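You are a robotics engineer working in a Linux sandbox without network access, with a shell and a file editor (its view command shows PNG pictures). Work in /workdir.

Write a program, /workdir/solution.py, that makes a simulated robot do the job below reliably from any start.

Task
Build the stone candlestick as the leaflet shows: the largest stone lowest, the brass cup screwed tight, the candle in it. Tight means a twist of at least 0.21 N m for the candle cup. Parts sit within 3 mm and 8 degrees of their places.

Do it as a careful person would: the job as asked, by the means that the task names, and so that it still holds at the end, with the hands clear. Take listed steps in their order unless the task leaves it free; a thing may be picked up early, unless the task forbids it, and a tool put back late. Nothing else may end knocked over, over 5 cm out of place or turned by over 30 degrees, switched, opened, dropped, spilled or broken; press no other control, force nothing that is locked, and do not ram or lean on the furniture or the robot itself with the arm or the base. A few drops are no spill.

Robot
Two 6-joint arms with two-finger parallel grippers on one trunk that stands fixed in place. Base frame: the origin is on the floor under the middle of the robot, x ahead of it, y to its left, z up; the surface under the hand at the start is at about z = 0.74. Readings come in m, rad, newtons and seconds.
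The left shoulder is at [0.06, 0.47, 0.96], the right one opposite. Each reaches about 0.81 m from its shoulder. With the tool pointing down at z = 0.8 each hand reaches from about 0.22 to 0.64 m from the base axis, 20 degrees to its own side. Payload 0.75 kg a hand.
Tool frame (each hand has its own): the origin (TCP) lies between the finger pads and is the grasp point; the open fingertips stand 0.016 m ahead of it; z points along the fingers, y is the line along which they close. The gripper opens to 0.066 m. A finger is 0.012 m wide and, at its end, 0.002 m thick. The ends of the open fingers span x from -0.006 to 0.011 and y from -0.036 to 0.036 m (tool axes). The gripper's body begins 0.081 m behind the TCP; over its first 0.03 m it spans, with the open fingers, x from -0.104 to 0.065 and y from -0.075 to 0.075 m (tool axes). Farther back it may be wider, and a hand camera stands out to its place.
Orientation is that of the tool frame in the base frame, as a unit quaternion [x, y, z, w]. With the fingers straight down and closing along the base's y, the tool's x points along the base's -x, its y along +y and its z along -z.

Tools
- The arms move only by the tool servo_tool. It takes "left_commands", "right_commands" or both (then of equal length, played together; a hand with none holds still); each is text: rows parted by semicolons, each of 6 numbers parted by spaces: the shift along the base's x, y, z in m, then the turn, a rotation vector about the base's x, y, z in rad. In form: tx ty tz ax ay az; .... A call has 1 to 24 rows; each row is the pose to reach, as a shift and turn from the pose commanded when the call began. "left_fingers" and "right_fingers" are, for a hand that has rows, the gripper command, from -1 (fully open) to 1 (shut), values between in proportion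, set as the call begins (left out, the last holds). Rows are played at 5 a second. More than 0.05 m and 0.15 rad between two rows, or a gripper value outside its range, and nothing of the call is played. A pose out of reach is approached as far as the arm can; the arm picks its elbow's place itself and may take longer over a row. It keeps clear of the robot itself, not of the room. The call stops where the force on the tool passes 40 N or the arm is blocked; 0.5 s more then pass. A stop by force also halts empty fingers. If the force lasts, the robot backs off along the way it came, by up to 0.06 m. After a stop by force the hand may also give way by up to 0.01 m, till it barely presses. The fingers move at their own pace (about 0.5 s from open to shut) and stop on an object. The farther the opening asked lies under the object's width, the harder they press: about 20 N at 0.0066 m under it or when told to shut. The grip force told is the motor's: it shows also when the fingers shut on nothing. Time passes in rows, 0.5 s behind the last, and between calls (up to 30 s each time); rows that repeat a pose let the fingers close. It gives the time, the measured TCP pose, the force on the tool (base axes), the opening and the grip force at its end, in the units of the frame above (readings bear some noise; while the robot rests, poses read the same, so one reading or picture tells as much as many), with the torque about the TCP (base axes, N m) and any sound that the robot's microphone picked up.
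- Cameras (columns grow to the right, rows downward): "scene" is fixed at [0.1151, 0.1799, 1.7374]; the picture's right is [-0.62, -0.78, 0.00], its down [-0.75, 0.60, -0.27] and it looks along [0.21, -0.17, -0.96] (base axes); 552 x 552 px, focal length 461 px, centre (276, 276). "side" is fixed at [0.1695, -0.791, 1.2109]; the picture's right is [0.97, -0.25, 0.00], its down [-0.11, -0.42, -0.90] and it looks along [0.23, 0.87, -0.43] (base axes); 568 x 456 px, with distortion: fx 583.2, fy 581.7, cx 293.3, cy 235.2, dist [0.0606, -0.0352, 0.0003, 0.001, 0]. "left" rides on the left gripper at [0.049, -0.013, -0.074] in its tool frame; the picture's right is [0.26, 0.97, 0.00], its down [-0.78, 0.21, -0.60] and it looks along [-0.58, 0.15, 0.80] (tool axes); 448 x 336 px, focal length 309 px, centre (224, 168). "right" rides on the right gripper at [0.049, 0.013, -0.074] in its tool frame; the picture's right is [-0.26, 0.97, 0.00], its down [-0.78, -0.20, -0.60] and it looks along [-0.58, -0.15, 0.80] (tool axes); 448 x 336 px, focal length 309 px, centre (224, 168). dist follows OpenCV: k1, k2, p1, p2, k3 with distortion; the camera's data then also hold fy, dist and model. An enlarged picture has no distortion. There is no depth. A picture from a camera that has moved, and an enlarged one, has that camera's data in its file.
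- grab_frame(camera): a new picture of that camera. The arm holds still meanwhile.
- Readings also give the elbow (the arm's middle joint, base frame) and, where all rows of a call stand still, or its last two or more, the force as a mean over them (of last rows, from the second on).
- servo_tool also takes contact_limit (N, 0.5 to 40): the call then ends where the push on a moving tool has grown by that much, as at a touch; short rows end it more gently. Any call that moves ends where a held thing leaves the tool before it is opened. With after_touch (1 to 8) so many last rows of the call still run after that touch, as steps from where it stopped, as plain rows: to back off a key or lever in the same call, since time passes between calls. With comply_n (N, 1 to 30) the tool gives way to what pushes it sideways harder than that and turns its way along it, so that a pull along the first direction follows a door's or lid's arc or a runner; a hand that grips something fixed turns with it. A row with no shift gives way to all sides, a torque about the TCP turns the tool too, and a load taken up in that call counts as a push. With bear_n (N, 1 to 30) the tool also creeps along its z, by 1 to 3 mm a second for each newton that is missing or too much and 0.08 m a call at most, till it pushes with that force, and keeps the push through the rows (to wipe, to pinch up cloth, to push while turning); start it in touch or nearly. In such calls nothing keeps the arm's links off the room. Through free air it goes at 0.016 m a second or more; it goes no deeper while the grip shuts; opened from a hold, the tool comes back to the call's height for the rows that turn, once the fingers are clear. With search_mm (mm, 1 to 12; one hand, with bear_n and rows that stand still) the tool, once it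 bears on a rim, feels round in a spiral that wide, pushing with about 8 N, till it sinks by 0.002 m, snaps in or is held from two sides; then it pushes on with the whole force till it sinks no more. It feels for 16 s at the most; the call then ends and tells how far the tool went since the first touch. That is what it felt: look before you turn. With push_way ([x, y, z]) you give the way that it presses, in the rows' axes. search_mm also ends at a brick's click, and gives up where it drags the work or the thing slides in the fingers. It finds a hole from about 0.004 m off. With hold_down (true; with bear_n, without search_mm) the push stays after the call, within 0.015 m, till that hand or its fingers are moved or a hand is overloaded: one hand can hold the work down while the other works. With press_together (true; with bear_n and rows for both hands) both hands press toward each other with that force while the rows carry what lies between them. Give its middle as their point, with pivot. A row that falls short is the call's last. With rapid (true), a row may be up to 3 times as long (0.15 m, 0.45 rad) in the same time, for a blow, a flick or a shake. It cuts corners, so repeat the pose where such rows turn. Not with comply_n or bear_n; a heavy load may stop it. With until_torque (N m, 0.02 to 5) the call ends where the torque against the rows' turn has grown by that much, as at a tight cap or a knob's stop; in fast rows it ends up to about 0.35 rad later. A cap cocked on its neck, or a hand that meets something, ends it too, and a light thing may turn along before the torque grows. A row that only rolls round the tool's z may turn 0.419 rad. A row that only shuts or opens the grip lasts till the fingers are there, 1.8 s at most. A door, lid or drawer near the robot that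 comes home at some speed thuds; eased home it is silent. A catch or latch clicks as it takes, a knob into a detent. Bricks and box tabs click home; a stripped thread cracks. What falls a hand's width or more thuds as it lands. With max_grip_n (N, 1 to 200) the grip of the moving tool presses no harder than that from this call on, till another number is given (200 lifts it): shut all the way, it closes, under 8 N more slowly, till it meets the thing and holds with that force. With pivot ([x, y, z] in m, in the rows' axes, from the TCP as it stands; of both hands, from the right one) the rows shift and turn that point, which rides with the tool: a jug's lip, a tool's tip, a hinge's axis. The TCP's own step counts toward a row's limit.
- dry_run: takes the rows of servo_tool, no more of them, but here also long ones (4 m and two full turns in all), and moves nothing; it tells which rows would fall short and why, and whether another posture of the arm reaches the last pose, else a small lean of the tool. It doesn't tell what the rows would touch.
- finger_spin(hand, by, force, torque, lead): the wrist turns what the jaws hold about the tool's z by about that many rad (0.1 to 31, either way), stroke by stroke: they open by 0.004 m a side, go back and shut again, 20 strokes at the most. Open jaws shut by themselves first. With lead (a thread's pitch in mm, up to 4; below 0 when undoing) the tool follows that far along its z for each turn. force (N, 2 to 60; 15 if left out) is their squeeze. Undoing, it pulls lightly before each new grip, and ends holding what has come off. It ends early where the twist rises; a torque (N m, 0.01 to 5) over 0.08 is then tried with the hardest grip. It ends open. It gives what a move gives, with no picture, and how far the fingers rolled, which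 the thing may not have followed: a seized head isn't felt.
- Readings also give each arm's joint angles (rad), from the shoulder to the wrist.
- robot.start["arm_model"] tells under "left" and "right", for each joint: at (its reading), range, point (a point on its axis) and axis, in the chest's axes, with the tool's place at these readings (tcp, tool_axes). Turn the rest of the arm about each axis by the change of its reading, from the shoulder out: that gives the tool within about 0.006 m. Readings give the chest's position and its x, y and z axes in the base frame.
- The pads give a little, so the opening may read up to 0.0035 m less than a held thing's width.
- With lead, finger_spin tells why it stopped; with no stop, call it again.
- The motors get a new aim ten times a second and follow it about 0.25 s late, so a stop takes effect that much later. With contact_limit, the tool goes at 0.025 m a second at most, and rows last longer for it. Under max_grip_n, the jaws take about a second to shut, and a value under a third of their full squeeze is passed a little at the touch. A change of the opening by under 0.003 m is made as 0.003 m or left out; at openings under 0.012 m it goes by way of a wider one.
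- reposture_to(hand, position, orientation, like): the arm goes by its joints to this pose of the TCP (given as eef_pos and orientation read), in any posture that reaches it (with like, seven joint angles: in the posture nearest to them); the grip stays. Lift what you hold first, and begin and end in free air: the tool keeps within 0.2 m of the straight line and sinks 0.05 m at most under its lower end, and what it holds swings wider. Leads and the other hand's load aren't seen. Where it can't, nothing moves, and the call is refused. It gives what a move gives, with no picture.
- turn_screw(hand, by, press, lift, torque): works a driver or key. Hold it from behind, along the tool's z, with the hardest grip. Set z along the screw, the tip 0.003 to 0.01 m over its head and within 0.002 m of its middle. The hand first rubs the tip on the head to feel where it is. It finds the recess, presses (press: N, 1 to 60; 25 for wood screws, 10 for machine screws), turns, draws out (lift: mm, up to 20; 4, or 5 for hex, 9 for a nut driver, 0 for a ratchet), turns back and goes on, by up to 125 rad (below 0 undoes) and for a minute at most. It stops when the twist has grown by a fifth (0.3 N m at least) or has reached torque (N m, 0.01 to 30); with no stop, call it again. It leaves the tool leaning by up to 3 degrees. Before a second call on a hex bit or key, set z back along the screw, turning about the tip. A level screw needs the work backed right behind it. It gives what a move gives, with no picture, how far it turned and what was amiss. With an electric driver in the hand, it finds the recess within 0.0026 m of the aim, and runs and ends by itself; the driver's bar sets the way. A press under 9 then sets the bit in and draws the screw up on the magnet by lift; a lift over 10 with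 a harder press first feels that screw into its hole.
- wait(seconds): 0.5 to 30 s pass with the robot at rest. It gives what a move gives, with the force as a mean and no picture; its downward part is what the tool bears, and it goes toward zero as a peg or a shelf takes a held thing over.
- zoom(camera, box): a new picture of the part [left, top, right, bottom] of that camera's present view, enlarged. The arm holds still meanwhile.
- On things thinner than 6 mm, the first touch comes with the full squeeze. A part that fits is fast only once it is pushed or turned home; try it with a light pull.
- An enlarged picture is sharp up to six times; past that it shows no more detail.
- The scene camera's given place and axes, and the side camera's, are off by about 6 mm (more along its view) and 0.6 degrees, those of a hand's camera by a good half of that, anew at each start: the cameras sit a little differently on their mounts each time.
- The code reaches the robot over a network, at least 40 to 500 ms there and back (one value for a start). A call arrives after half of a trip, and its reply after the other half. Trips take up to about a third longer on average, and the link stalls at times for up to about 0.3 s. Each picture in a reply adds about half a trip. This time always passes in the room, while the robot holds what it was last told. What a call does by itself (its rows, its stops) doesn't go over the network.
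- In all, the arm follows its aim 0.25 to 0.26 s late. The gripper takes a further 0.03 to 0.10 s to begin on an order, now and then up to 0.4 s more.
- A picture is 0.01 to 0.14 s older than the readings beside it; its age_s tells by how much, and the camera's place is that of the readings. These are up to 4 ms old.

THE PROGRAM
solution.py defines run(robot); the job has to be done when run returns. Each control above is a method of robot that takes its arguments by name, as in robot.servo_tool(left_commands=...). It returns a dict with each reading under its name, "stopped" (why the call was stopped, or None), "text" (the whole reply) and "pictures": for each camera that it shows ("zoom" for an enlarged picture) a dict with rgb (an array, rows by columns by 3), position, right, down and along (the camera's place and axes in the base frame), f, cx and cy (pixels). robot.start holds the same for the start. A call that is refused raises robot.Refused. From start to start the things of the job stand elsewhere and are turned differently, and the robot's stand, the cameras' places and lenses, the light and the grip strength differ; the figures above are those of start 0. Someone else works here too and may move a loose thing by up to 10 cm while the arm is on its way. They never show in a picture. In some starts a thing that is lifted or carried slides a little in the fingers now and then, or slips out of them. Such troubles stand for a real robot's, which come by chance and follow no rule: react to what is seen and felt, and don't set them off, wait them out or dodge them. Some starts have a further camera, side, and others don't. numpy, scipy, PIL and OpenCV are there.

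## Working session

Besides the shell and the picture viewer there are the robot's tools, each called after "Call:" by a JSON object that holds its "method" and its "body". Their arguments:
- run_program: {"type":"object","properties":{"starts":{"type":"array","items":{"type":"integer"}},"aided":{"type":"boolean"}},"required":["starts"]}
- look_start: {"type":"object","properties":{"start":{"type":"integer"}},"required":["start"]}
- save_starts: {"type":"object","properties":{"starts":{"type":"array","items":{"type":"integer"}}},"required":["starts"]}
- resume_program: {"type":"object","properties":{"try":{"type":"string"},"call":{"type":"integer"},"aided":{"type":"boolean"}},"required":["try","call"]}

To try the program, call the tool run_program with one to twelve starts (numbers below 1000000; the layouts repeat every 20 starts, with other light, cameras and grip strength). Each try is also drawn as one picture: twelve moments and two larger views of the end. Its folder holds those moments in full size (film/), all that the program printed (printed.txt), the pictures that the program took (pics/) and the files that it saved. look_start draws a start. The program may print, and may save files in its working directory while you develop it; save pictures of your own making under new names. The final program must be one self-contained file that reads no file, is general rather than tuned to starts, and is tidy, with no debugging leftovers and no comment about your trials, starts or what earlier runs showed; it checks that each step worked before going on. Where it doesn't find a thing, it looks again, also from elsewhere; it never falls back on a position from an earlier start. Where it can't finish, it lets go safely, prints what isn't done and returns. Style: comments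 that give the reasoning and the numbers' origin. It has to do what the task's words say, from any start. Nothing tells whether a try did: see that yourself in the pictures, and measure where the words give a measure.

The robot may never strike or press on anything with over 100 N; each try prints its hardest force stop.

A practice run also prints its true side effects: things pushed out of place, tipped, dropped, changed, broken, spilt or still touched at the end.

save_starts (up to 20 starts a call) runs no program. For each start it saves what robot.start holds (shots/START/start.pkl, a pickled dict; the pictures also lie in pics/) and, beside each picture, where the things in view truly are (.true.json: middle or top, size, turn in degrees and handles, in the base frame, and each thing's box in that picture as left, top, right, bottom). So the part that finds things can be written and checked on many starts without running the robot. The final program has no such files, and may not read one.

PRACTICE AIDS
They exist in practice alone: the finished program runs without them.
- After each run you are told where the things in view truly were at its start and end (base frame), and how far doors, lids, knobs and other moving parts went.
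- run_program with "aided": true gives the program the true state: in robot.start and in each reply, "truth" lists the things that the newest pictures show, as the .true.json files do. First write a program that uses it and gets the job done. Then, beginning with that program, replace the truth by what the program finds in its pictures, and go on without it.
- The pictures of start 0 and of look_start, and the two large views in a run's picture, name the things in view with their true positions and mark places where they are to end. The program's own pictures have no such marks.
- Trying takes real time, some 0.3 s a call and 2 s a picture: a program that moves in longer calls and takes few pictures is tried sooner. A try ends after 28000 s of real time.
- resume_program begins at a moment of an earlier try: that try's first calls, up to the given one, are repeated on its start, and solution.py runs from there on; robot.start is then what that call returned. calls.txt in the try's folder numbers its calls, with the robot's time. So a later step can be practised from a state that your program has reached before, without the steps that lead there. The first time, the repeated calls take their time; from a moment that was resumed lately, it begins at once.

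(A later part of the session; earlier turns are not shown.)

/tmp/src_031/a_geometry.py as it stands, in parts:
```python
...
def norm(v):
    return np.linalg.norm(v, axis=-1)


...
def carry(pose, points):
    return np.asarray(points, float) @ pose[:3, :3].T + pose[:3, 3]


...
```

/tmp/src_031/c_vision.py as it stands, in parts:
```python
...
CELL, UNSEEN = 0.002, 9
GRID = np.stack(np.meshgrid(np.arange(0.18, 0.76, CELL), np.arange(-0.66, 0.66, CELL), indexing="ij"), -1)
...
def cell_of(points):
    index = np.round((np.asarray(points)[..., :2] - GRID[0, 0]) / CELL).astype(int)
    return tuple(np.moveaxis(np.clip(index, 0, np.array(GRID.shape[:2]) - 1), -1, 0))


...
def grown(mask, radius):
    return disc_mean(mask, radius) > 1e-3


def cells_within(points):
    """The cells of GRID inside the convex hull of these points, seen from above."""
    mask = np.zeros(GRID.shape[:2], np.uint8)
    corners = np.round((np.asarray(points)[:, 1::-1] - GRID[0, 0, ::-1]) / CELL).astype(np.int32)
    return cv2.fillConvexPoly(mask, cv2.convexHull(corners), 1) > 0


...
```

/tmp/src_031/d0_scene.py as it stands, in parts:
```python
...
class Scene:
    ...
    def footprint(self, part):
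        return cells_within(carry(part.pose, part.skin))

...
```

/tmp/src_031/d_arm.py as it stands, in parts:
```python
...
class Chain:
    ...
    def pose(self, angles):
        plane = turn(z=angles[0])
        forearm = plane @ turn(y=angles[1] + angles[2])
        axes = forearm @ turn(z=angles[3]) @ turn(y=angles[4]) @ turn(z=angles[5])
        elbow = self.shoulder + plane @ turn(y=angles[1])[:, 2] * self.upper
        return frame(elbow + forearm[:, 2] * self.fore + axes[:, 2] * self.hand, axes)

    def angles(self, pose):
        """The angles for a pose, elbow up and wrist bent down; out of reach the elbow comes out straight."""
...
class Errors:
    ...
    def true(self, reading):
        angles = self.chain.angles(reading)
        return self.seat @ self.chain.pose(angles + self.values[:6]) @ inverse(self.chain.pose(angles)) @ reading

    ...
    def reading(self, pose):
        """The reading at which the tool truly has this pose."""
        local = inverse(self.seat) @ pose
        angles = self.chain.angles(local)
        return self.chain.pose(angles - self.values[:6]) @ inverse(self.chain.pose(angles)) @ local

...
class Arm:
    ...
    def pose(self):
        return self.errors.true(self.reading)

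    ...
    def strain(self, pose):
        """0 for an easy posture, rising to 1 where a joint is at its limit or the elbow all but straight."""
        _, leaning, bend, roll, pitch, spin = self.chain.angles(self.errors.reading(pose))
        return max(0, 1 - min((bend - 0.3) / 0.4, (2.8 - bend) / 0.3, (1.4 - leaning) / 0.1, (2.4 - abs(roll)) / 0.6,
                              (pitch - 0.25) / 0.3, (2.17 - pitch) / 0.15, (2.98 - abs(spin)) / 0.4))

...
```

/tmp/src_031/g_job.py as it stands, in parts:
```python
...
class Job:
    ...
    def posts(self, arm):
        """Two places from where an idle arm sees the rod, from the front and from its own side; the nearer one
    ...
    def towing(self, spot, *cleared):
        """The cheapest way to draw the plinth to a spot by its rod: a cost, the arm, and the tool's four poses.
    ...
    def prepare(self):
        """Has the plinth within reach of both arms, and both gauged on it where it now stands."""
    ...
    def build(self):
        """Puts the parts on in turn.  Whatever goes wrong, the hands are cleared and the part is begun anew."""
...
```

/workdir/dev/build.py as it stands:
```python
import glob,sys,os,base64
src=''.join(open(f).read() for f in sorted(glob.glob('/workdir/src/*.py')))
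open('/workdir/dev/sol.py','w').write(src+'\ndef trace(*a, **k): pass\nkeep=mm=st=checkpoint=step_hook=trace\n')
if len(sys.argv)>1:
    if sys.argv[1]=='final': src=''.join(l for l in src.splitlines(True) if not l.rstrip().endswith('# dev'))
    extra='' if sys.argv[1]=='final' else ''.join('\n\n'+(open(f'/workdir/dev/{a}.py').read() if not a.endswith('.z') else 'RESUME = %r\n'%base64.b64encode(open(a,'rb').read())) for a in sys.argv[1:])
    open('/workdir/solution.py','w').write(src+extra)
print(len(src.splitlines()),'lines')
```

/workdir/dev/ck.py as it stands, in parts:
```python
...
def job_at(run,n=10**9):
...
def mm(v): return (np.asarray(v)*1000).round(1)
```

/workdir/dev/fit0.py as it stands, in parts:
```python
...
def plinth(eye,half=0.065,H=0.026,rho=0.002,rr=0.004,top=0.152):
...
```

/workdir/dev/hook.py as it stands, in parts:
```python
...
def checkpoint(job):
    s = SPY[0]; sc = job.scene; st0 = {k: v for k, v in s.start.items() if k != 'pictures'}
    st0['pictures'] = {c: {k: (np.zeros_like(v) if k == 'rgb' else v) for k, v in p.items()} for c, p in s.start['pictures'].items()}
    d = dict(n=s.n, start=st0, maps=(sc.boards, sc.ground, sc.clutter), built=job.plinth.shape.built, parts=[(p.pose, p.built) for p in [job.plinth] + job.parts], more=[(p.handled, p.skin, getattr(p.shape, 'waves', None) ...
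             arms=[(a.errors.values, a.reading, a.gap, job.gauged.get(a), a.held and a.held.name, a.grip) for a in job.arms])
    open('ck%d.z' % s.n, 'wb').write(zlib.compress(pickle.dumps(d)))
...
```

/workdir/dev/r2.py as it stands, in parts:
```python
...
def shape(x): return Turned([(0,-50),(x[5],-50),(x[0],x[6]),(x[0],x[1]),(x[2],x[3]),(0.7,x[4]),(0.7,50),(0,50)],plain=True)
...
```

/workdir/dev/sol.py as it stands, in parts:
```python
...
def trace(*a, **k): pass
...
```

```bash
cd /workdir && cat > dev/k7.py <<'E'
import glob,re,numpy as np
tot=0
for f in sorted(glob.glob('runs/02[69]_start*/trace.txt')):
    part=None;waist=None;seq=[]
    for l in open(f):
        m=re.match(r'(\d+)\s+take (.*?) (left|right)',l)
        if m: part=m.group(2);k=0
        m=re.match(r'(\d+)\s+waist in tool \[(.*)\]',l)
        if m: waist=m.group(2);k=0
        m=re.match(r'(\d+)\s+in hand (\S+) \[(.*?)\] mm \[(.*?)\] deg gap (\S+)',l)
        if m:
            d=np.array(m.group(3).split(),float); r=np.array(m.group(4).split(),float); k+=1; tot+=1
            if np.linalg.norm(d)>1.8: print(f[5:18],m.group(1),part,'k',k,'waist',waist,'d',d,'r',r,'m',m.group(2))
print(tot)
E
python3 dev/k7.py | cut -c1-160
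```

```text
026_start20/t 484 collar k 1 waist 2.2 -0.8 9.5 d [-0.8  0.3 -1.6] r [0.5 0.  0. ] m 0.98
026_start23/t 305 tan stone k 1 waist 4.4 1.1 13.1 d [ 0.7  0.3 -1.9] r [ 2.3  1.2 -1.8] m 0.8
026_start23/t 408 collar k 1 waist 3.9 1.1 8.7 d [-3.1  0.2 -0.5] r [-0.7 -0.8  0. ] m 0.9
026_start26/t 245 white stone k 2 waist 2.3 0.7 8.9 d [ 1.5 -0.   4.7] r [-1.1  4.8 -0.3] m 0.93
026_start26/t 291 red stone k 2 waist 2. 0.6 7.9 d [ 1.  -0.1  3.3] r [-0.3  0.2 -0.7] m 0.96
026_start26/t 352 tan stone k 4 waist 5.3 0.4 9.3 d [0.6 0.  3.5] r [-0.2  2.3 -0.7] m 0.96
026_start27/t 305 tan stone k 4 waist 3.5 0.1 9.9 d [ 4.2 -0.   2.3] r [-0.5 -1.7  0.4] m 0.94
026_start27/t 403 collar k 5 waist 1.5 0.1 9.6 d [-3.3  0.2  0.3] r [-0.2 11.5 -0. ] m 0.95
026_start27/t 491 cup k 2 waist 1.5 1.2 3.1 d [ 0.8 -0.   3.1] r [ 0. -0. -0.] m 0.85
026_start29/t 56 grey stone k 2 waist 2.7 1.7 5.8 d [-0.1  0.   1.9] r [-0.  -2.   0.1] m 0.94
026_start29/t 413 black stone k 2 waist 3.8 -0.3 10.2 d [1.6 0.  1.5] r [ 0.1 -0.7 -0.6] m 0.93
026_start29/t 422 black stone k 3 waist 3.8 -0.3 10.2 d [ 1.9 -0.   1.2] r [ 0.1 -0.5 -0.1] m 0.95
026_start29/t 475 collar k 5 waist 1.6 0.1 7.5 d [-0.1  0.   2.5] r [-0.2  1.4  0. ] m 0.94
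026_start29/t 747 candle k 2 waist 1.6 1. 3.2 d [-1.3  0.2  5.7] r [ 0.8  4.6 -0.1] m 0.97
026_start33/t 306 tan stone k 1 waist 7.3 -0.1 13.8 d [ 0.8  0.5 -1.7] r [-0.1  1.2 -4.4] m 0.92
026_start35/t 200 grey stone k 2 waist 3. 2.2 7.9 d [1.9 0.  3.6] r [-0.1 -3.6  0.2] m 0.91
026_start35/t 211 grey stone k 4 waist 3. 2.2 7.9 d [ 0.9 -0.   2.3] r [ 0.2 -2.2  0.3] m 0.89
026_start35/t 396 tan stone k 4 waist 5.2 -1.5 8.  d [0.8 0.  2.1] r [ 0.7 -1.8 -0.5] m 0.97
026_start36/t 184 white stone k 2 waist 3.6 0. 9.6 d [-0.9 -0.1  3.9] r [-0.7  6.9  0.7] m 0.91
026_start36/t 293 tan stone k 1 waist 2.6 1.5 11.4 d [-1.6  3.2 -1.1] r [-4.  -9.1 14.9] m 0.65
026_start36/t 315 tan stone k 4 waist 2.6 1.5 11.4 d [-2.1  0.1  0.7] r [ 0.9 -0.2  2.1] m 0.69
026_start36/t 410 collar k 2 waist 1.4 0.3 8.3 d [0.2 0.  2.9] r [-1.3  0.7  0. ] m 0.89
026_start36/t 666 candle k 3 waist 2.5 1.2 2.3 d [0.4 0.2 2.1] r [ 1.2 -0.2 -0. ] m 0.91
026_start36/t 672 candle k 4 waist 2.5 1.2 2.3 d [0.1 0.  2.3] r [ 0.1  0.2 -0. ] m 0.93
026_start39/t 397 tan stone k 1 waist 5.1 -0.9 9.5 d [-2.2  0.8  3.2] r [ 2.5  1.4 13.2] m 0.65
026_start39/t 402 tan stone k 2 waist 5.1 -0.9 9.5 d [ 2.3 -1.7 -0.8] r [ 8.1 11.4 -2.2] m 0.59
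026_start39/t 436 tan stone k 8 waist 5.1 -0.9 9.5 d [ 0.4 -0.2  2.7] r [ 3.7  5.6 -0.2] m 0.66
026_start39/t 438 tan stone k 9 waist 5.1 -0.9 9.5 d [ 1.7 -7.2  3.6] r [ 4.6 29.2 -1.2] m 0.59
026_start39/t 499 tan stone k 5 waist 2.1 -0.1 8.2 d [ 0.7 -4.8 -7.1] r [-22.2  17.7   8.5] m 0.57
026_start39/t 511 tan stone k 6 waist 2.1 -0.1 8.2 d [ 1.7  0.3 -1.5] r [-2.4  1.6  5.8] m 0.55
026_start39/t 520 tan stone k 7 waist 2.1 -0.1 8.2 d [-0.1  3.5  0.1] r [15.  -0.3 -6.5] m 0.61
026_start39/t 537 tan stone k 10 waist 2.1 -0.1 8.2 d [ 1.8 -2.7 -4.6] r [-13.4  10.6   8.5] m 0.55
026_start39/t 558 tan stone k 11 waist 2.1 -0.1 8.2 d [ 2.8  1.2 -1.7] r [-1.7  4.1 14.5] m 0.56
029_start41/t 193 grey stone k 2 waist 2.1 -0.5 8.4 d [ 1.9 -0.   3.5] r [-0.  -2.9  0.3] m 0.88
029_start41/t 321 tan stone k 2 waist 3.5 -0.4 10.4 d [-3.6  0.   3.2] r [1.1 1.3 0.3] m 0.93
029_start41/t 335 tan stone k 4 waist 3.5 -0.4 10.4 d [-3.9  0.   2.9] r [0.2 4.  0.2] m 0.95
029_start42/t 63 red stone k 2 waist 2.9 0.7 7.2 d [0.1 0.  5.1] r [-0.6 -0.4 -0.9] m 0.93
029_start42/t 208 grey stone k 4 waist 0.6 -0.8 6.9 d [0.6 0.  1.8] r [-0.1 -2.1  0.3] m 0.92
029_start42/t 355 tan stone k 2 waist 3.6 -1. 11.1 d [ 4.7 -0.   3.3] r [ 1.6 -1.3  0.6] m 0.96
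029_start42/t 469 collar k 6 waist 1.6 -0.1 8.5 d [ 1.9  0.1 -1.8] r [ 1.  16.4 -0.1] m 0.98
029_start42/t 822 candle k 9 waist 1.8 -0.7 4.  d [-1.7 -1.  -1. ] r [ 1.9 -4.7  0.2] m 0.85
029_start44/t 156 grey stone k 1 waist 2.5 -0.8 6.3 d [ 7.3 -0.3 10.7] r [ 0.9  0.5 -0.4] m 0.92
029_start44/t 335 tan stone k 9 waist 3.3 0.7 8.6 d [ 0.7 -0.1  1.8] r [-1.6 -0.8 -0.3] m 0.8
029_start50/t 116 tan stone k 2 waist 3.5 -1.6 7.7 d [-0.6  0.1  8. ] r [ 0.9  2.6 -0. ] m 0.91
029_start50/t 370 tan stone k 4 waist 2.7 -0.2 9.5 d [ 0.8 -0.   4.1] r [-0.7  1.1 -0.1] m 0.94
029_start50/t 402 black stone k 2 waist 1.8 0. 10.8 d [1.9 0.  0.6] r [-0.6 -0.7 -0.4] m 0.93
029_start50/t 499 drip dish k 4 waist 3. -0.9 5.6 d [-0.2 -0.6  4.1] r [-1.1  1.5  0. ] m 0.81
029_start51/t 649 candle k 2 waist 1.1 0.6 4.  d [ 2.5 -0.   1.7] r [ 0.1  0.4 -0. ] m 0.98
029_start54/t 262 tan stone k 2 waist 4.1 -0.8 9.9 d [1.9 0.  5.9] r [ 1.3 -2.2 -0.1] m 0.96
029_start54/t 309 black stone k 2 waist 1.8 -1.5 10.6 d [-1.9  0.   5.3] r [ 1.1 -2.7 -0.3] m 0.94
029_start54/t 351 collar k 1 waist 2.3 -0. 7.5 d [-2.   0.   0.1] r [-0.1 -1.1 -0. ] m 0.94
029_start54/t 602 candle k 1 waist 1.6 -0.1 3.1 d [ 2. -0. -0.] r [-0.7  4.2  0. ] m 0.9
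029_start58/t 156 grey stone k 6 waist 2.2 -0.7 6.9 d [ 1.6 -0.2  1.6] r [0.  1.9 0.8] m 0.74
029_start58/t 189 white stone k 2 waist 4.3 -1.1 6.2 d [ 4.8 -0.2 -0.1] r [2.1 6.1 1.1] m 0.88
029_start58/t 230 red stone k 1 waist 3.4 1.1 9.9 d [1.  0.2 3.8] r [ 0.1 -0.7 -1.1] m 0.94
029_start58/t 234 red stone k 2 waist 3.4 1.1 9.9 d [ 0.9 -0.   3.6] r [-0.4 -1.2 -0.2] m 0.96
029_start58/t 362 black stone k 2 waist 3.7 0.8 10.9 d [ 3.9 -0.   1.1] r [-1.3 -1.6 -0.6] m 0.94
029_start58/t 673 candle k 1 waist 3.3 0.7 2.8 d [-2.2 -1.2 -1.4] r [ 2.5 -6.6 -0. ] m 0.78
029_start58/t 679 candle k 2 waist 3.3 0.7 2.8 d [2.3 1.1 0.8] r [-2.5  7.1  0.4] m 0.84
029_start58/t 696 candle k 6 waist 3.3 0.7 2.8 d [-2.  -0.5 -0.3] r [ 1.2 -4.3 -0.2] m 0.88
029_start63/t 277 tan stone k 1 waist 0.8 -0.5 9.2 d [ 1.4 -0.2 -1.8] r [-0.5  0.9  4.7] m 0.81
029_start76/t 424 drip dish k 2 waist 2.3 0.3 4.8 d [ 0.9 -0.1  5. ] r [ 0.2  0.3 -0. ] m 0.8
029_start76/t 625 candle k 4 waist 2. -0.1 3.2 d [-1.5 -0.2  2.7] r [-0.6  3.6  0. ] m 0.87
029_start76/t 627 candle k 5 waist 2. -0.1 3.2 d [ 1.2  0.1 -2.4] r [ 0.5 -3.3 -0. ] m 0.89
029_start79/t 432 collar k 1 waist 1.4 0.3 8.  d [-2.1  0.1  0. ] r [ 1.2 -0.6 -0. ] m 0.92
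1399
```

```bash
cd /workdir && cat dev/ck.py && cat > dev/x13.py <<'E'
def main(job):
    orig = job.put_on
    def put_on(part):
        if SPY[0].n > 130: raise KeyError('enough')
        job.prepare(); checkpoint(job); raise KeyError('prepared')
    job.put_on = put_on
    job.build()
E
python3 dev/build.py hook x13
```

```text
"""offline: job from a checkpoint"""
import sys,pickle,zlib,glob; sys.path.insert(0,'/workdir/dev')
from sol import *
import sol
np.set_printoptions(precision=2,suppress=True,linewidth=200)
from s3 import mkview
def dev(run): return pickle.load(open(run+'/dev.pkl','rb'))
def job_at(run,n=10**9):
    f=max((int(g.split('ck')[-1][:-2]),g) for g in glob.glob(run+'/ck*.z') if int(g.split('ck')[-1][:-2])<=n)[1]
    d=pickle.loads(zlib.decompress(open(f,'rb').read()))
    class R: start=d['start']; Refused=Exception
    job=Job(R()); sc=job.scene; sc.boards,sc.ground,sc.clutter=d['maps']; job.plinth.shape.built=d['built']
    for p,(q,b) in zip([job.plinth]+job.parts,d['parts']): p.pose,p.built=q,b
    for a,(v,r,g,at,held,grip) in zip(job.arms,d['arms']):
        a.errors=Errors(a.chain,a.errors.told_mount,v); a.reading,a.gap,a.grip=r,g,grip; a.held=next((p for p in job.parts if p.name==held),None)
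        if at is not None: job.gauged[a]=at
    return job
def mm(v): return (np.asarray(v)*1000).round(1)
1930 lines
```

Call:
{"method": "run_program", "body": {"starts": [107,111], "aided": true}}

```text
start 107: the program ran to its end; ended at 109 s after 58 calls; force stops 0; side effects: none; picture: runs/032_start107/film.png
truly, at the start (base frame, m): slate plinth middle [0.571, 0.064, 0.816], turned -156.0 degrees; drilled stone middle [0.51, 0.229, 0.758], turned -179.0 degrees; drilled stone middle [0.493, 0.51, 0.755], turned -9.0 degrees; drilled stone middle [0.346, 0.117, 0.75], turned -127.0 degrees; drilled stone middle [0.397, 0.349, 0.757], turned 82.0 degrees; drilled stone middle [0.467, 0.393, 0.757], turned -5.0 degrees; wooden collar middle [0.411, -0.121, 0.761], turned 87.0 degrees; drip dish middle [0.496, -0.13, 0.76], turned 87.0 degrees; candle middle [0.497, -0.215, 0.798], turned 87.0 degrees; candle cup middle [0.435, -0.174, 0.765], turned -93.0 degrees; stone board middle [0.46, 0.365, 0.744], turned -90.0 degrees; fittings board middle [0.454, -0.168, 0.752], turned -93.0 degrees; towel middle [0.702, 0.641, 0.761], its own corners [[0.807, 0.664, 0.758], [0.807, 0.58, 0.749], [0.658, 0.669, 0.742], [0.61, 0.774, 0.743]], 26% lying open
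truly, at the end (base frame, m): slate plinth middle [0.571, 0.064, 0.816], turned -156.0 degrees; drilled stone middle [0.51, 0.229, 0.758], turned -179.0 degrees; drilled stone middle [0.493, 0.51, 0.755], turned -9.0 degrees; drilled stone middle [0.346, 0.117, 0.75], turned -127.0 degrees; drilled stone middle [0.397, 0.349, 0.757], turned 82.0 degrees; drilled stone middle [0.467, 0.393, 0.757], turned -5.0 degrees; wooden collar middle [0.411, -0.121, 0.761], turned 87.0 degrees; drip dish middle [0.496, -0.13, 0.76], turned 87.0 degrees; candle middle [0.497, -0.215, 0.798], turned 87.0 degrees; candle cup middle [0.435, -0.174, 0.765], turned -93.0 degrees; stone board middle [0.46, 0.365, 0.744], turned -90.0 degrees
KeyError: 'prepared'

start 111: the program ran to its end; ended at 165 s after 100 calls; force stops 0; side effects: none; picture: runs/032_start111/film.png
truly, at the start (base frame, m): slate plinth middle [0.372, -0.114, 0.816], turned -12.0 degrees; drilled stone middle [0.498, 0.045, 0.753], turned -169.0 degrees; drilled stone middle [0.369, 0.359, 0.751], turned -96.0 degrees; drilled stone middle [0.351, 0.058, 0.758], turned -15.0 degrees; drilled stone middle [0.493, 0.232, 0.749], turned 112.0 degrees; drilled stone middle [0.395, 0.158, 0.757], turned -94.0 degrees; wooden collar middle [0.317, -0.28, 0.761], turned 91.0 degrees; drip dish middle [0.402, -0.285, 0.76], turned 91.0 degrees; candle middle [0.408, -0.37, 0.798], turned 91.0 degrees; candle cup middle [0.363, -0.344, 0.765], turned -99.0 degrees; stone board middle [0.355, 0.173, 0.744], turned -78.0 degrees; fittings board middle [0.362, -0.325, 0.752], turned -89.0 degrees
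truly, at the end (base frame, m): slate plinth middle [0.338, -0.065, 0.816], turned -16.0 degrees; drilled stone middle [0.498, 0.045, 0.753], turned -169.0 degrees; drilled stone middle [0.369, 0.359, 0.751], turned -96.0 degrees; drilled stone middle [0.351, 0.058, 0.758], turned -15.0 degrees; drilled stone middle [0.493, 0.232, 0.749], turned 112.0 degrees; drilled stone middle [0.395, 0.158, 0.757], turned -94.0 degrees; wooden collar middle [0.317, -0.28, 0.761], turned 91.0 degrees; drip dish middle [0.402, -0.285, 0.76], turned 91.0 degrees; candle middle [0.408, -0.37, 0.798], turned 91.0 degrees; candle cup middle [0.363, -0.344, 0.765], turned -99.0 degrees; fittings board middle [0.362, -0.325, 0.752], turned -89.0 degrees
KeyError: 'prepared'
```

```bash
cd /workdir && cat runs/032_start107/trace.txt | cut -c1-200 | head -12; cat runs/032_start111/trace.txt | cut -c1-200 | head -12; cat > /tmp/t1.py <<'E'
import sys; sys.path.insert(0,'/workdir/dev')
from ck import *
job=job_at('runs/032_start107'); scene=job.scene; plinth=job.plinth; self=job; here=plinth.pose[:2,3]
near, far = (norm(GRID - arm.chain.shoulder[:2]) for arm in (self.right, self.left))
costs = (np.maximum(near - 0.535, 0) / 0.02) ** 2 + (np.maximum(far - 0.6, 0) / 0.05) ** 2
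loose = [part for part in self.parts if not part.built and part.pose is not None]
print([(p.name,mm(p.pose[:3,3])) for p in loose], mm(here), costs[cell_of(here)])
prints, walls = [scene.footprint(part) for part in loose], grown(scene.boards | ~scene.ground, 0.006)
corners = carry(plinth.pose, plinth.shape.corners * 1.06)
walls &= ~grown(cells_within(corners), 0.008)
img=np.zeros(GRID.shape[:2]+(3,),np.uint8); img[scene.ground]=(150,180,200); img[scene.boards]=(255,150,80); img[walls&scene.ground&~scene.boards]=(80,80,80)
for p in prints: img[p]=(0,0,255)
img[cells_within(corners)]=(40,40,40)
img[(costs<6)]=img[(costs<6)]//2+np.array([0,100,0],np.uint8)
cv2.imwrite('/tmp/a.png',cv2.resize(img[::-1,::-1],None,fx=1.5,fy=1.5,interpolation=0))
n=0
for spot in GRID[::5, ::5][((costs < 6) & (norm(GRID - here) > 0.02))[::5, ::5]]:
    moved = corners + np.r_[spot - here, 0]
    strip = cells_within(np.vstack([corners, moved]))
    if spot[0] > 0.33 and not (strip & walls).any():
        strip = grown(strip, 0.008) | grown(cells_within(moved), 0.025)
        blocking = [part for part, cells in zip(loose, prints) if (cells & strip).any()]
        print(mm(spot),costs[cell_of(spot)].round(1),[p.name for p in blocking], job.towing(spot,*blocking)[0])
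print(GRID.shape,CELL)
E
python3 /tmp/t1.py
```

```text
0 == grey stone
8 survey [582.9 72.2] missing []
33 gauge left [2.67 3.77 4.7 1.68 4.09] [1.05 0.67 0.21 -1.05 -1.82 0.09]
58 gauge right [2.32 3.7 2.06 2.52 1.67] [-0.28 0.66 -1.12 2.78 2.78 -1.78]
58 Traceback (most recent call last):
  File "solution.py", line 1985, in run
    job = restore(robot) if RESUME else Job(robot); JOB.append(job); main(job); print('done', robot.n, round(time.time() - t0))
                                                                     ~~~~^^^^^
  File "solution.py", line 1998, in main
    job.build()
    ~~~~~~~~~^^
  File "solution.py", line 1902, in build
0 == grey stone
8 survey [379. -120.1] missing []
8 spot [340. -70.] []
8 slide left 1.06 [379. -120.1] [340. -70.]
33 gauge left [1.9 2.47 3.96 4.37 2.08] [1.23 -0.44 0.4 -2.27 -2.4 2.54]
33 spot [340. -70.] []
33 slide left 1.01 [379. -120.1] [340. -70.]
37  rod 0.83 [-0.9 0.3 0.2] mm [-0. -0.1 0.1] deg
39  gap 7.2
50 survey [344.4 -71.7] missing []
75 gauge left [1.42 2.22 1.84 1.5 2.01 1.62] [1.32 -0.35 0.34 -2.37 -2.3 2.59]
100 gauge right [3.33 2.52 3.2 3.22 2.51 3.56] [1.14 0.17 -0.21 -2.6 -0.22 0.33]
[('grey stone', array([523.2, 236.6, 751.8])), ('white stone', array([501.3, 520. , 750.8])), ('red stone', array([355.5, 125.5, 750.3])), ('tan stone', array([406.1, 356.7, 757.3])), ('black stone', array([476.6, 403.9, 756.8])), ('collar', array([ 423.4, -114.4,  761. ])), ('drip dish', array([ 508.5, -122.5,  760.5])), ('cup', array([ 447.4, -167.6,  765. ])), ('candle', array([ 510.1, -208.3,  798. ]))] [582.9  72.2] 119.5329771753064
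(291, 660, 2) 0.002
```

View /tmp/a.png

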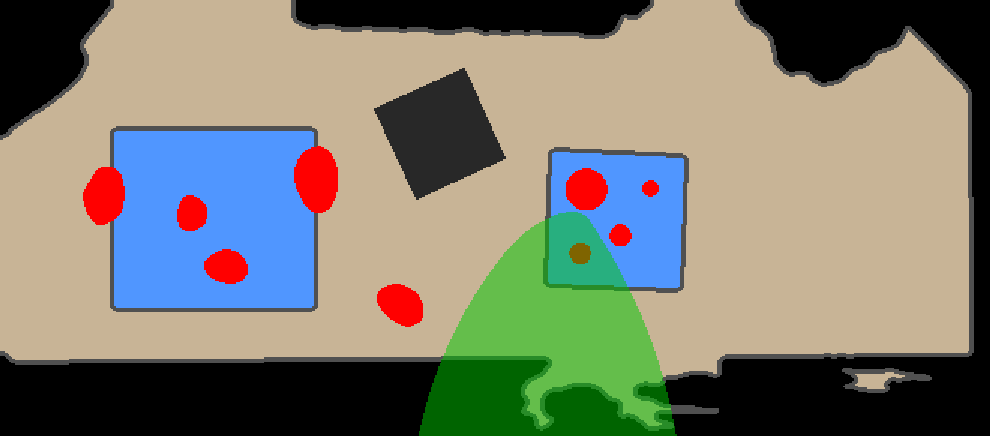

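View /workdir/runs/031_start111/film.png

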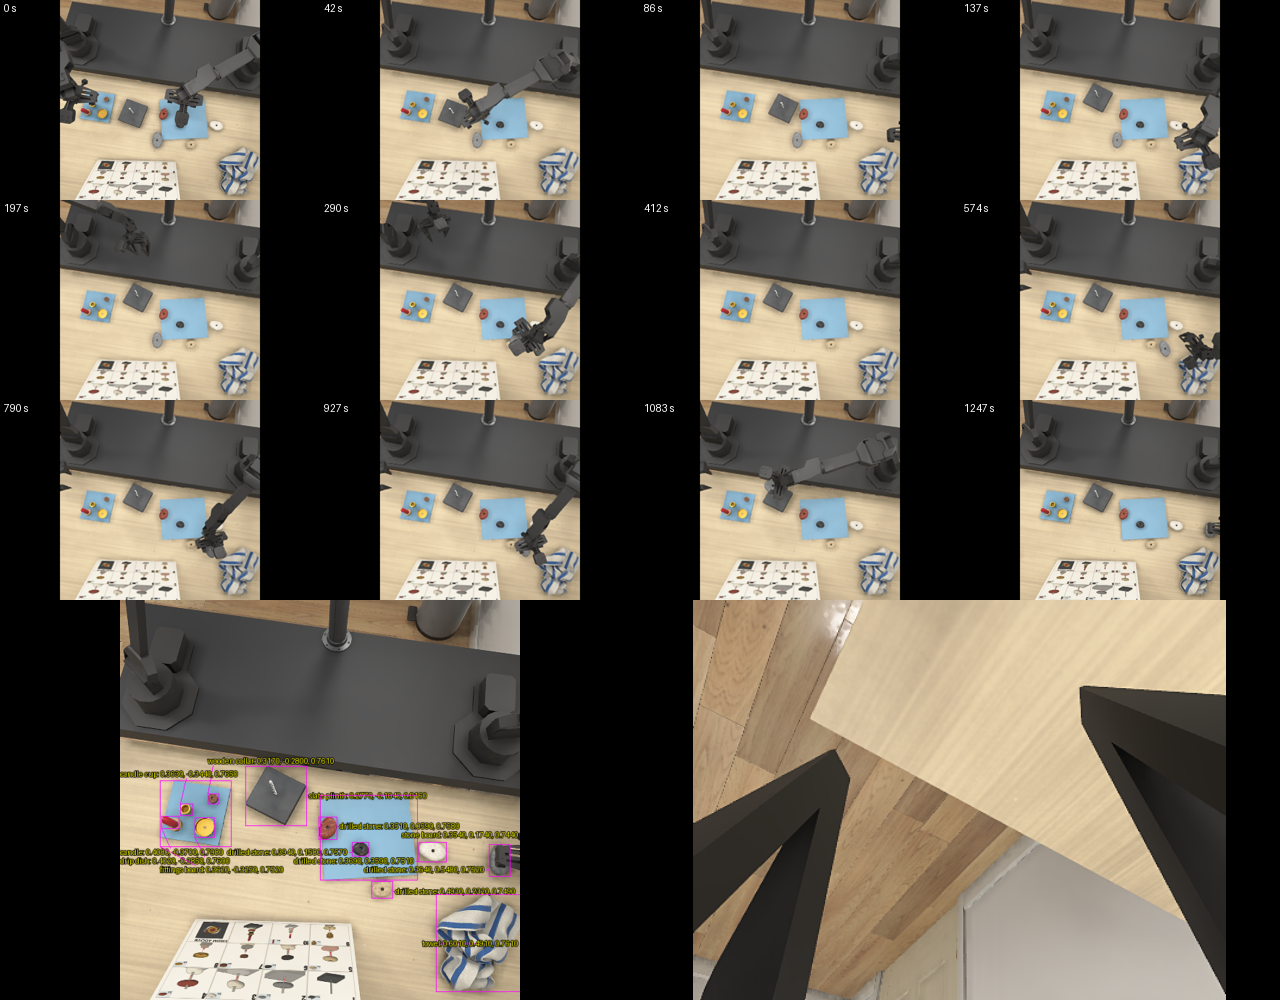

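```bash
cd /workdir && python3 - <<'E'
import glob,json,numpy as np
for f in sorted(glob.glob('runs/031_start111/pics/*.json'))[4:75]:
    j=json.load(open(f)); 
    if j['position'][2]<1.5: print(f.split('/')[-1][:-5],np.round(j['position'],2),end='; ')
    else: print('S',end=' ')
E
```

```text
S S S 015_left [ 0.23 -0.06  1.09]; 019_left [ 0.16 -0.01  1.01]; 022_left [0.23 0.06 1.03]; 026_left [0.26 0.08 1.03]; 029_left [0.35 0.07 1.04]; 033_left [0.43 0.07 1.04]; S S S 045_left [0.3  0.   0.85]; S S S 071_left [ 0.11 -0.07  1.01]; 075_left [ 0.24 -0.    1.09]; 078_left [0.25 0.15 1.03]; 082_left [0.22 0.04 1.09]; 085_left [0.33 0.1  1.04]; 089_left [0.45 0.09 1.03]; S S S S S S 105_left [ 0.06 -0.15  1.01]; 109_left [ 0.21 -0.04  1.08]; 112_left [0.15 0.02 1.05]; 116_left [0.19 0.01 1.07]; 119_left [0.23 0.05 1.05]; 122_left [0.4  0.1  1.02]; S S S 134_right [ 0.46 -0.24  1.03]; 137_right [ 0.24 -0.2   1.04]; 141_right [ 0.16 -0.33  1.02]; 144_right [ 0.2  -0.08  1.06]; 147_right [0.11 0.02 1.04]; 151_right [ 0.03 -0.1   1.02]; S S S 165_zoom [0.36 0.03 0.88]; 169_zoom [0.48 0.18 0.88]; 174_left [0.43 0.01 0.83]; 180_left [0.43 0.01 0.79]; 185_left [0.43 0.01 0.8 ]; 191_left [ 0.27 -0.02  0.98]; 195_zoom [ 0.31 -0.47  1.04]; 196_zoom [ 0.31 -0.47  1.04]; S S S 221_left [0.45 0.26 0.83]; 231_zoom [0.37 0.2  0.86]; 235_zoom [0.51 0.38 0.95]; 241_left [0.45 0.26 0.83]; 246_left [0.45 0.26 0.79]; 251_left [0.45 0.26 0.82]; 256_left [ 0.27 -0.03  0.98]; 258_zoom [ 0.31 -0.47  1.04]; 259_zoom [ 0.31 -0.47  1.04]; S S S 284_left [0.45 0.26 0.84]; 295_zoom [0.36 0.21 0.87]; 
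```

```bash
cd /workdir && cat > /tmp/t1.py <<'E'
import sys; sys.path.insert(0,'/workdir/dev')
from ck import *
job=job_at('runs/032_start111'); job.plinth.pose[:2,3]=[.283,-.11]
m=job.robot.start['arm_model']['right']; print(np.round(m['range'],2).tolist(), np.round(m['at'],2))
for arm in job.arms:
  for p in job.posts(arm): print(arm.side,mm(p[:3,3]),arm.chain.angles(arm.errors.reading(p)).round(2),arm.strain(p))
E
python3 /tmp/t1.py; awk '$1>=176 && $1<=200' runs/031_start111/calls.txt | tr '\n' ';'
```

```text
[[-3.05, 3.05], [-1.82, 1.22], [0.0, 0.0], [0.03, 3.11], [-3.05, 3.05], [-1.83, 2.2], [-3.05, 3.05]] [0.53 0.09 0.   1.48 0.   1.57 0.53]
left [312.2 176.6 990.6] [-0.65  0.21  1.67 -0.41  1.19  1.34] 0
left [ 20.3   8.1 990.6] [-1.85  0.44  1.36  0.49  1.26 -1.4 ] 0
right [ 311.8 -403.4  992. ] [-0.06 -0.06  1.95  0.48  1.42 -1.99] 0
right [  13.6 -229.8  992. ] [ 2.12 -0.17  2.05 -0.43  1.29  1.67] 0
176 290.0 s servo_tool;177 294.9 s servo_tool;178 295.7 s servo_tool;179 297.3 s servo_tool;180 301.9 s servo_tool;181 302.6 s servo_tool;182 302.7 s zoom;183 302.8 s zoom;184 302.9 s zoom;185 313.9 s servo_tool;186 314.6 s servo_tool;187 315.4 s servo_tool;188 320.4 s servo_tool;189 321.8 s servo_tool;190 321.8 s grab_frame;191 325.2 s servo_tool;192 327.2 s servo_tool;193 328.7 s servo_tool;194 329.7 s servo_tool;195 331.3 s servo_tool;196 333.0 s servo_tool;197 334.9 s servo_tool;198 335.7 s servo_tool;199 335.8 s zoom;200 336.6 s servo_tool;
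```

```bash
cd /workdir && cat dev/off.py | head -40; ls dev | tr '\n' ' '; python3 - <<'E'
import glob,json,numpy as np
for n in range(20):
    T={}
    for f in glob.glob(f'shots/{n}/pics/*.true.json'):
        j=json.load(open(f)); j=j if isinstance(j,list) else j.get('things',j)
        for t in j: T[t['name']+(str(round(max(t['size'])*1000)) if 'stone' in t['name'] and 'board' not in t['name'] else '')]=t
    def c(k): return '(%.2f %.2f %4.0f)'%(*T[k]['centre'][:2],T[k].get('turn',T[k].get('yaw',0))) if k in T else '-'
    if n==0: print(T['stone board'],T['fittings board'].get('size'),T.get('leaflet',{}).get('size'))
    print(n,'pl',c('slate plinth'),'sb',c('stone board'),'fb',c('fittings board'),'lf',c('leaflet'))
E
```

```text
"""offline scenes from the data set -> dev/scenes.pkl"""
from data import *
import sol
from sol import *
class Fake:
    def __init__(s,n):
        s.start=pickle.load(open(f'shots/{n}/start.pkl','rb'))
def scene_of(n):
    r=Fake(n); sc=Scene(r); d=pickle.load(open('dev/scenes.pkl','rb'))[n]
    sc.boards,sc.ground,sc.clutter=d['maps']
    for p,q in zip([sc.plinth]+sc.parts,d['poses']): p.pose=q
    return r,sc,[Arm(r,s,sc) for s in ('left','right')]
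def chart(sc,extra=None):
    im=np.full(GRID.shape[:2]+(3,),90,np.uint8); im[sc.ground]=(225,205,170); im[sc.boards]=(130,180,220)
    for p,c in zip([sc.plinth]+sc.parts,[(70,70,70),(130,130,140),(255,255,255),(170,60,50),(170,150,100),(0,0,0),(110,70,40),(200,160,0),(160,120,0),(220,0,40)]):
        if p.pose is not None: im[cells_within(carry(p.pose,p.skin))]=c
    for y in (.47,-.47):
        for r in (.56,.66): im[np.abs(norm(GRID-[.06,y])-r)<.001]=(0,150,0) if r<.6 else (255,0,0)
    if extra: extra(im)
    return np.ascontiguousarray(im[15:240,50:-50][::-1,::-1])
if __name__=='__main__':
    out={}
    for n in range(20):
        L=LOG(n); r=Fake(n); sc=Scene(r); T=[e for e in L if e.get('tag')=='tile']
        sc.tiles=lambda:[View(e['pic'],camera_pose(e['pic'])) for e in T]
        sc.survey(); out[n]=dict(maps=(sc.boards,sc.ground,sc.clutter),poses=[p.pose for p in [sc.plinth]+sc.parts]); print(n,[p.name for p in [sc.plinth]+sc.parts if p.pose is None],end=' ')
    pickle.dump(out,open('dev/scenes.pkl','wb'))
    mont([chart(scene_of(n)[1]) for n in range(20)],4,'/tmp/a.png',0.85)
__pycache__ a9.py build.py c1.py cal.pkl ck.py data.py ed.py f1.py f2.py fit0.py g1.py g2.py g3.py g4.py g5.py g6.py g7.py gauges.pkl gviews.pkl h1.py h2.py h3.py h4.py h5.py hook.py j1.py k1.py k10.py k2.py k3.py k4.py k5.py k6.py k7.py k8.py k9.py learn.py lib0.py mkparts.py mont.py off.py p1.py p1b.py p2.py p3.py pics.py r1.py r2.py rot.pkl s1.py s2.py s3.py s4.py s5.py s6.py scenes.pkl sol.py st2_black.pkl st2_grey.pkl st2_red.pkl st2_tan.pkl st2_white.pkl stones0.pkl stones1.pkl stones2.pkl stoneviews.pkl sum.py sv1.py sv2.py sv3.py t1.py t2.py t3.py t4.py t5.py t6.py t7.py t8.py v1.py v2.py v3.py v4.py v5.py v6.py v7.py v8.py x1.py x10.py x11.py x12.py x13.py x2.py x3.py x4.py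 x5.py x6.py x7.py x8.py x9.py {'name': 'stone board', 'centre': [0.415, 0.226, 0.744], 'size': [0.26, 0.23, 0.008], 'yaw': -92.0, 'tilt': 0, 'foot_top_z': [0.74, 0.748], 'box': [196, 0, 430, 184]} [0.17, 0.17, 0.024] [0.42, 0.193, 0.265]
0 pl (0.50 -0.06 -120) sb (0.41 0.23  -92) fb (0.40 -0.33  -86) lf (0.72 -0.01  -86)
1 pl (0.55 0.09  -79) sb (0.46 0.34  -81) fb (0.46 -0.18  -85) lf -
2 pl (0.50 0.04  -98) sb (0.39 0.30  -77) fb (0.41 -0.22  -94) lf -
3 pl (0.48 -0.01    1) sb (0.44 0.25  -88) fb (0.42 -0.27  -92) lf -
4 pl (0.47 -0.06  -89) sb (0.40 0.21  -71) fb (0.41 -0.32  -86) lf (0.74 -0.10  -86)
5 pl (0.46 -0.01  -53) sb (0.34 0.33  -99) fb (0.36 -0.22  -96) lf (0.72 0.09  -84)
6 pl (0.53 -0.09 -151) sb (0.38 0.22  -84) fb (0.42 -0.33  -92) lf -
7 pl (0.57 0.06 -156) sb (0.46 0.36  -90) fb (0.45 -0.17  -93) lf -
8 pl (0.46 -0.08   35) sb (0.39 0.23  -86) fb (0.41 -0.32  -89) lf -
9 pl (0.50 0.01   33) sb (0.40 0.33  -99) fb (0.42 -0.21  -88) lf -
10 pl (0.45 -0.10 -128) sb (0.34 0.22 -103) fb (0.37 -0.33  -94) lf (0.72 -0.07 -107)
11 pl (0.37 -0.11  -12) sb (0.35 0.17  -78) fb (0.36 -0.33  -89) lf -
12 pl (0.45 -0.11  -99) sb (0.39 0.19  -84) fb (0.41 -0.32  -97) lf -
13 pl (0.51 -0.05   48) sb (0.44 0.26  -92) fb (0.45 -0.26  -80) lf -
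14 pl (0.48 0.00   56) sb (0.42 0.25  -87) fb (0.47 -0.27  -86) lf -
15 pl (0.47 -0.01   97) sb (0.34 0.23  -93) fb (0.36 -0.31  -89) lf (0.72 -0.04  -81)
16 pl (0.53 0.00   43) sb (0.37 0.27  -96) fb (0.41 -0.27  -82) lf -
17 pl (0.49 -0.08  164) sb (0.40 0.22 -110) fb (0.41 -0.34  -73) lf -
18 pl (0.45 -0.09 -127) sb (0.45 0.22  -81) fb (0.41 -0.31  -88) lf (0.77 -0.09  -89)
19 pl (0.51 -0.12   57) sb (0.41 0.21  -90) fb (0.40 -0.31  -86) lf -
```

```bash
cd /workdir && grep -n "chain.shoulder" src/*.py | cut -c1-150 && cat dev/ed.py && cat src/a_geometry.py | sed -n 1,103p
```

```text
src/d_arm.py:45:        seat = frame(chain.shoulder)
src/d_arm.py:112:        return np.arctan2(*(point - self.chain.shoulder)[1::-1])
src/d_arm.py:131:        out = wrist[:3] - self.chain.shoulder
src/d_arm.py:152:            gaps.append(norm(tall - wrist - back * unit(self.chain.shoulder - wrist)).min(initial=1) - 0.04)
src/g_job.py:73:        reach, posts = np.linspace(busy, arm.other.chain.shoulder, 9), self.posts(arm) if arm in self.gauged else []
src/g_job.py:186:        arm = hold[1] if hold else min(self.arms, key=lambda each: norm(each.chain.shoulder - part.pose[:3, 3]))
src/g_job.py:235:                         + 10 * abs(norm(part.pose[:2, 3] - arm.chain.shoulder[:2]) - 0.45)
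src/g_job.py:264:        costs = (norm(GRID - arm.pose[:2, 3]) + 3 * np.abs(norm(GRID - arm.chain.shoulder[:2]) - 0.48)
src/g_job.py:339:        near, far = (norm(GRID - arm.chain.shoulder[:2]) for arm in (self.right, self.left))
def sub(p,old,new,cnt=1):
    p='/workdir/src/'+p; s=open(p).read(); assert s.count(old)>=1,(p,old); open(p,'w').write(s.replace(old,new,cnt))
def span(p,a,b,new):
    """replace from marker a up to (not including) marker b; b=None: to the end"""
    p='/workdir/src/'+p; s=open(p).read(); i=s.index(a); j=len(s) if b is None else s.index(b,i+1); open(p,'w').write(s[:i]+new+s[j:])
"""Builds the stone candlestick.

The scene camera says roughly where the parts lie.  Everything fine is done with the hand cameras, by laying a
known outline of a part on the edges in a picture.  The plinth, seen from several sides, is also the gauge that
takes the joints' errors out of each arm's readings.  Each part is looked at, taken, measured again as it sits in
the fingers, brought over the rod and let down; then it is checked that it is on.

Poses are 4 x 4 matrices; lengths are in metres and angles in radians.
"""
import contextlib
import copy
import itertools

import cv2
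import numpy as np
from scipy.linalg import block_diag
from scipy.optimize import least_squares
from scipy.spatial.transform import Rotation

TABLE = 0.74                    # height of the table top, from the task sheet
UP = np.array([0.0, 0.0, 1.0])
DOWN = np.diag([-1.0, 1.0, -1.0])       # the tool's axes with the fingers down and the camera toward the robot


class Trouble(Exception):
    """A step did not work; the caller looks again and starts the step anew."""


# ------------------------------------------------------------------------------------------------- geometry

def norm(v):
    return np.linalg.norm(v, axis=-1)


def unit(v):
    return v / np.maximum(norm(v), 1e-12)[..., None]


def wrap(angle):
    return (angle + np.pi) % (2 * np.pi) - np.pi


def turn(x=0.0, y=0.0, z=0.0):
    """The rotation matrix of a rotation vector."""
    return cv2.Rodrigues(np.array([x, y, z], float))[0]


def turn_of(matrix):
    return Rotation.from_matrix(matrix[:3, :3]).as_rotvec()


def turn_between(a, b):
    """The shortest rotation that takes the direction a to the direction b."""
    axis = np.cross(a, b)
    return turn(*unit(axis) * np.arctan2(norm(axis), np.dot(a, b)))


def frame(place=(0, 0, 0), axes=np.eye(3)):
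    pose = np.eye(4)
    pose[:3, :3], pose[:3, 3] = axes, place
    return pose


def inverse(pose):
    return frame(-pose[:3, :3].T @ pose[:3, 3], pose[:3, :3].T)


def carry(pose, points):
    return np.asarray(points, float) @ pose[:3, :3].T + pose[:3, 3]


def shifted(pose, by):
    return frame(pose[:3, 3] + by, pose[:3, :3])


def nudged(pose, step):
    """The pose shifted by step[:3] and turned about its own origin by step[3:]."""
    return frame(pose[:3, 3] + step[:3], turn(*step[3:]) @ pose[:3, :3])


def step_between(start, end):
    """The step that nudges one pose to the other."""
    return np.r_[end[:3, 3] - start[:3, 3], turn_of(end[:3, :3] @ start[:3, :3].T)]


def heading(pose):
    return np.arctan2(pose[1, 0], pose[0, 0])


def lean(pose):
    """The angle between a pose's z axis and the vertical."""
    return np.arccos(np.clip(pose[2, 2], -1, 1))


def ring(count):
    """Unit vectors round the z axis."""
    angle = (np.arange(count) + 0.5) * 2 * np.pi / count
    return np.c_[np.cos(angle), np.sin(angle), np.zeros(count)]


def least(choices):
    """The choice whose first entry, its cost, is least; None if there is no choice."""
    return min(choices, key=lambda choice: choice[0], default=None)
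```

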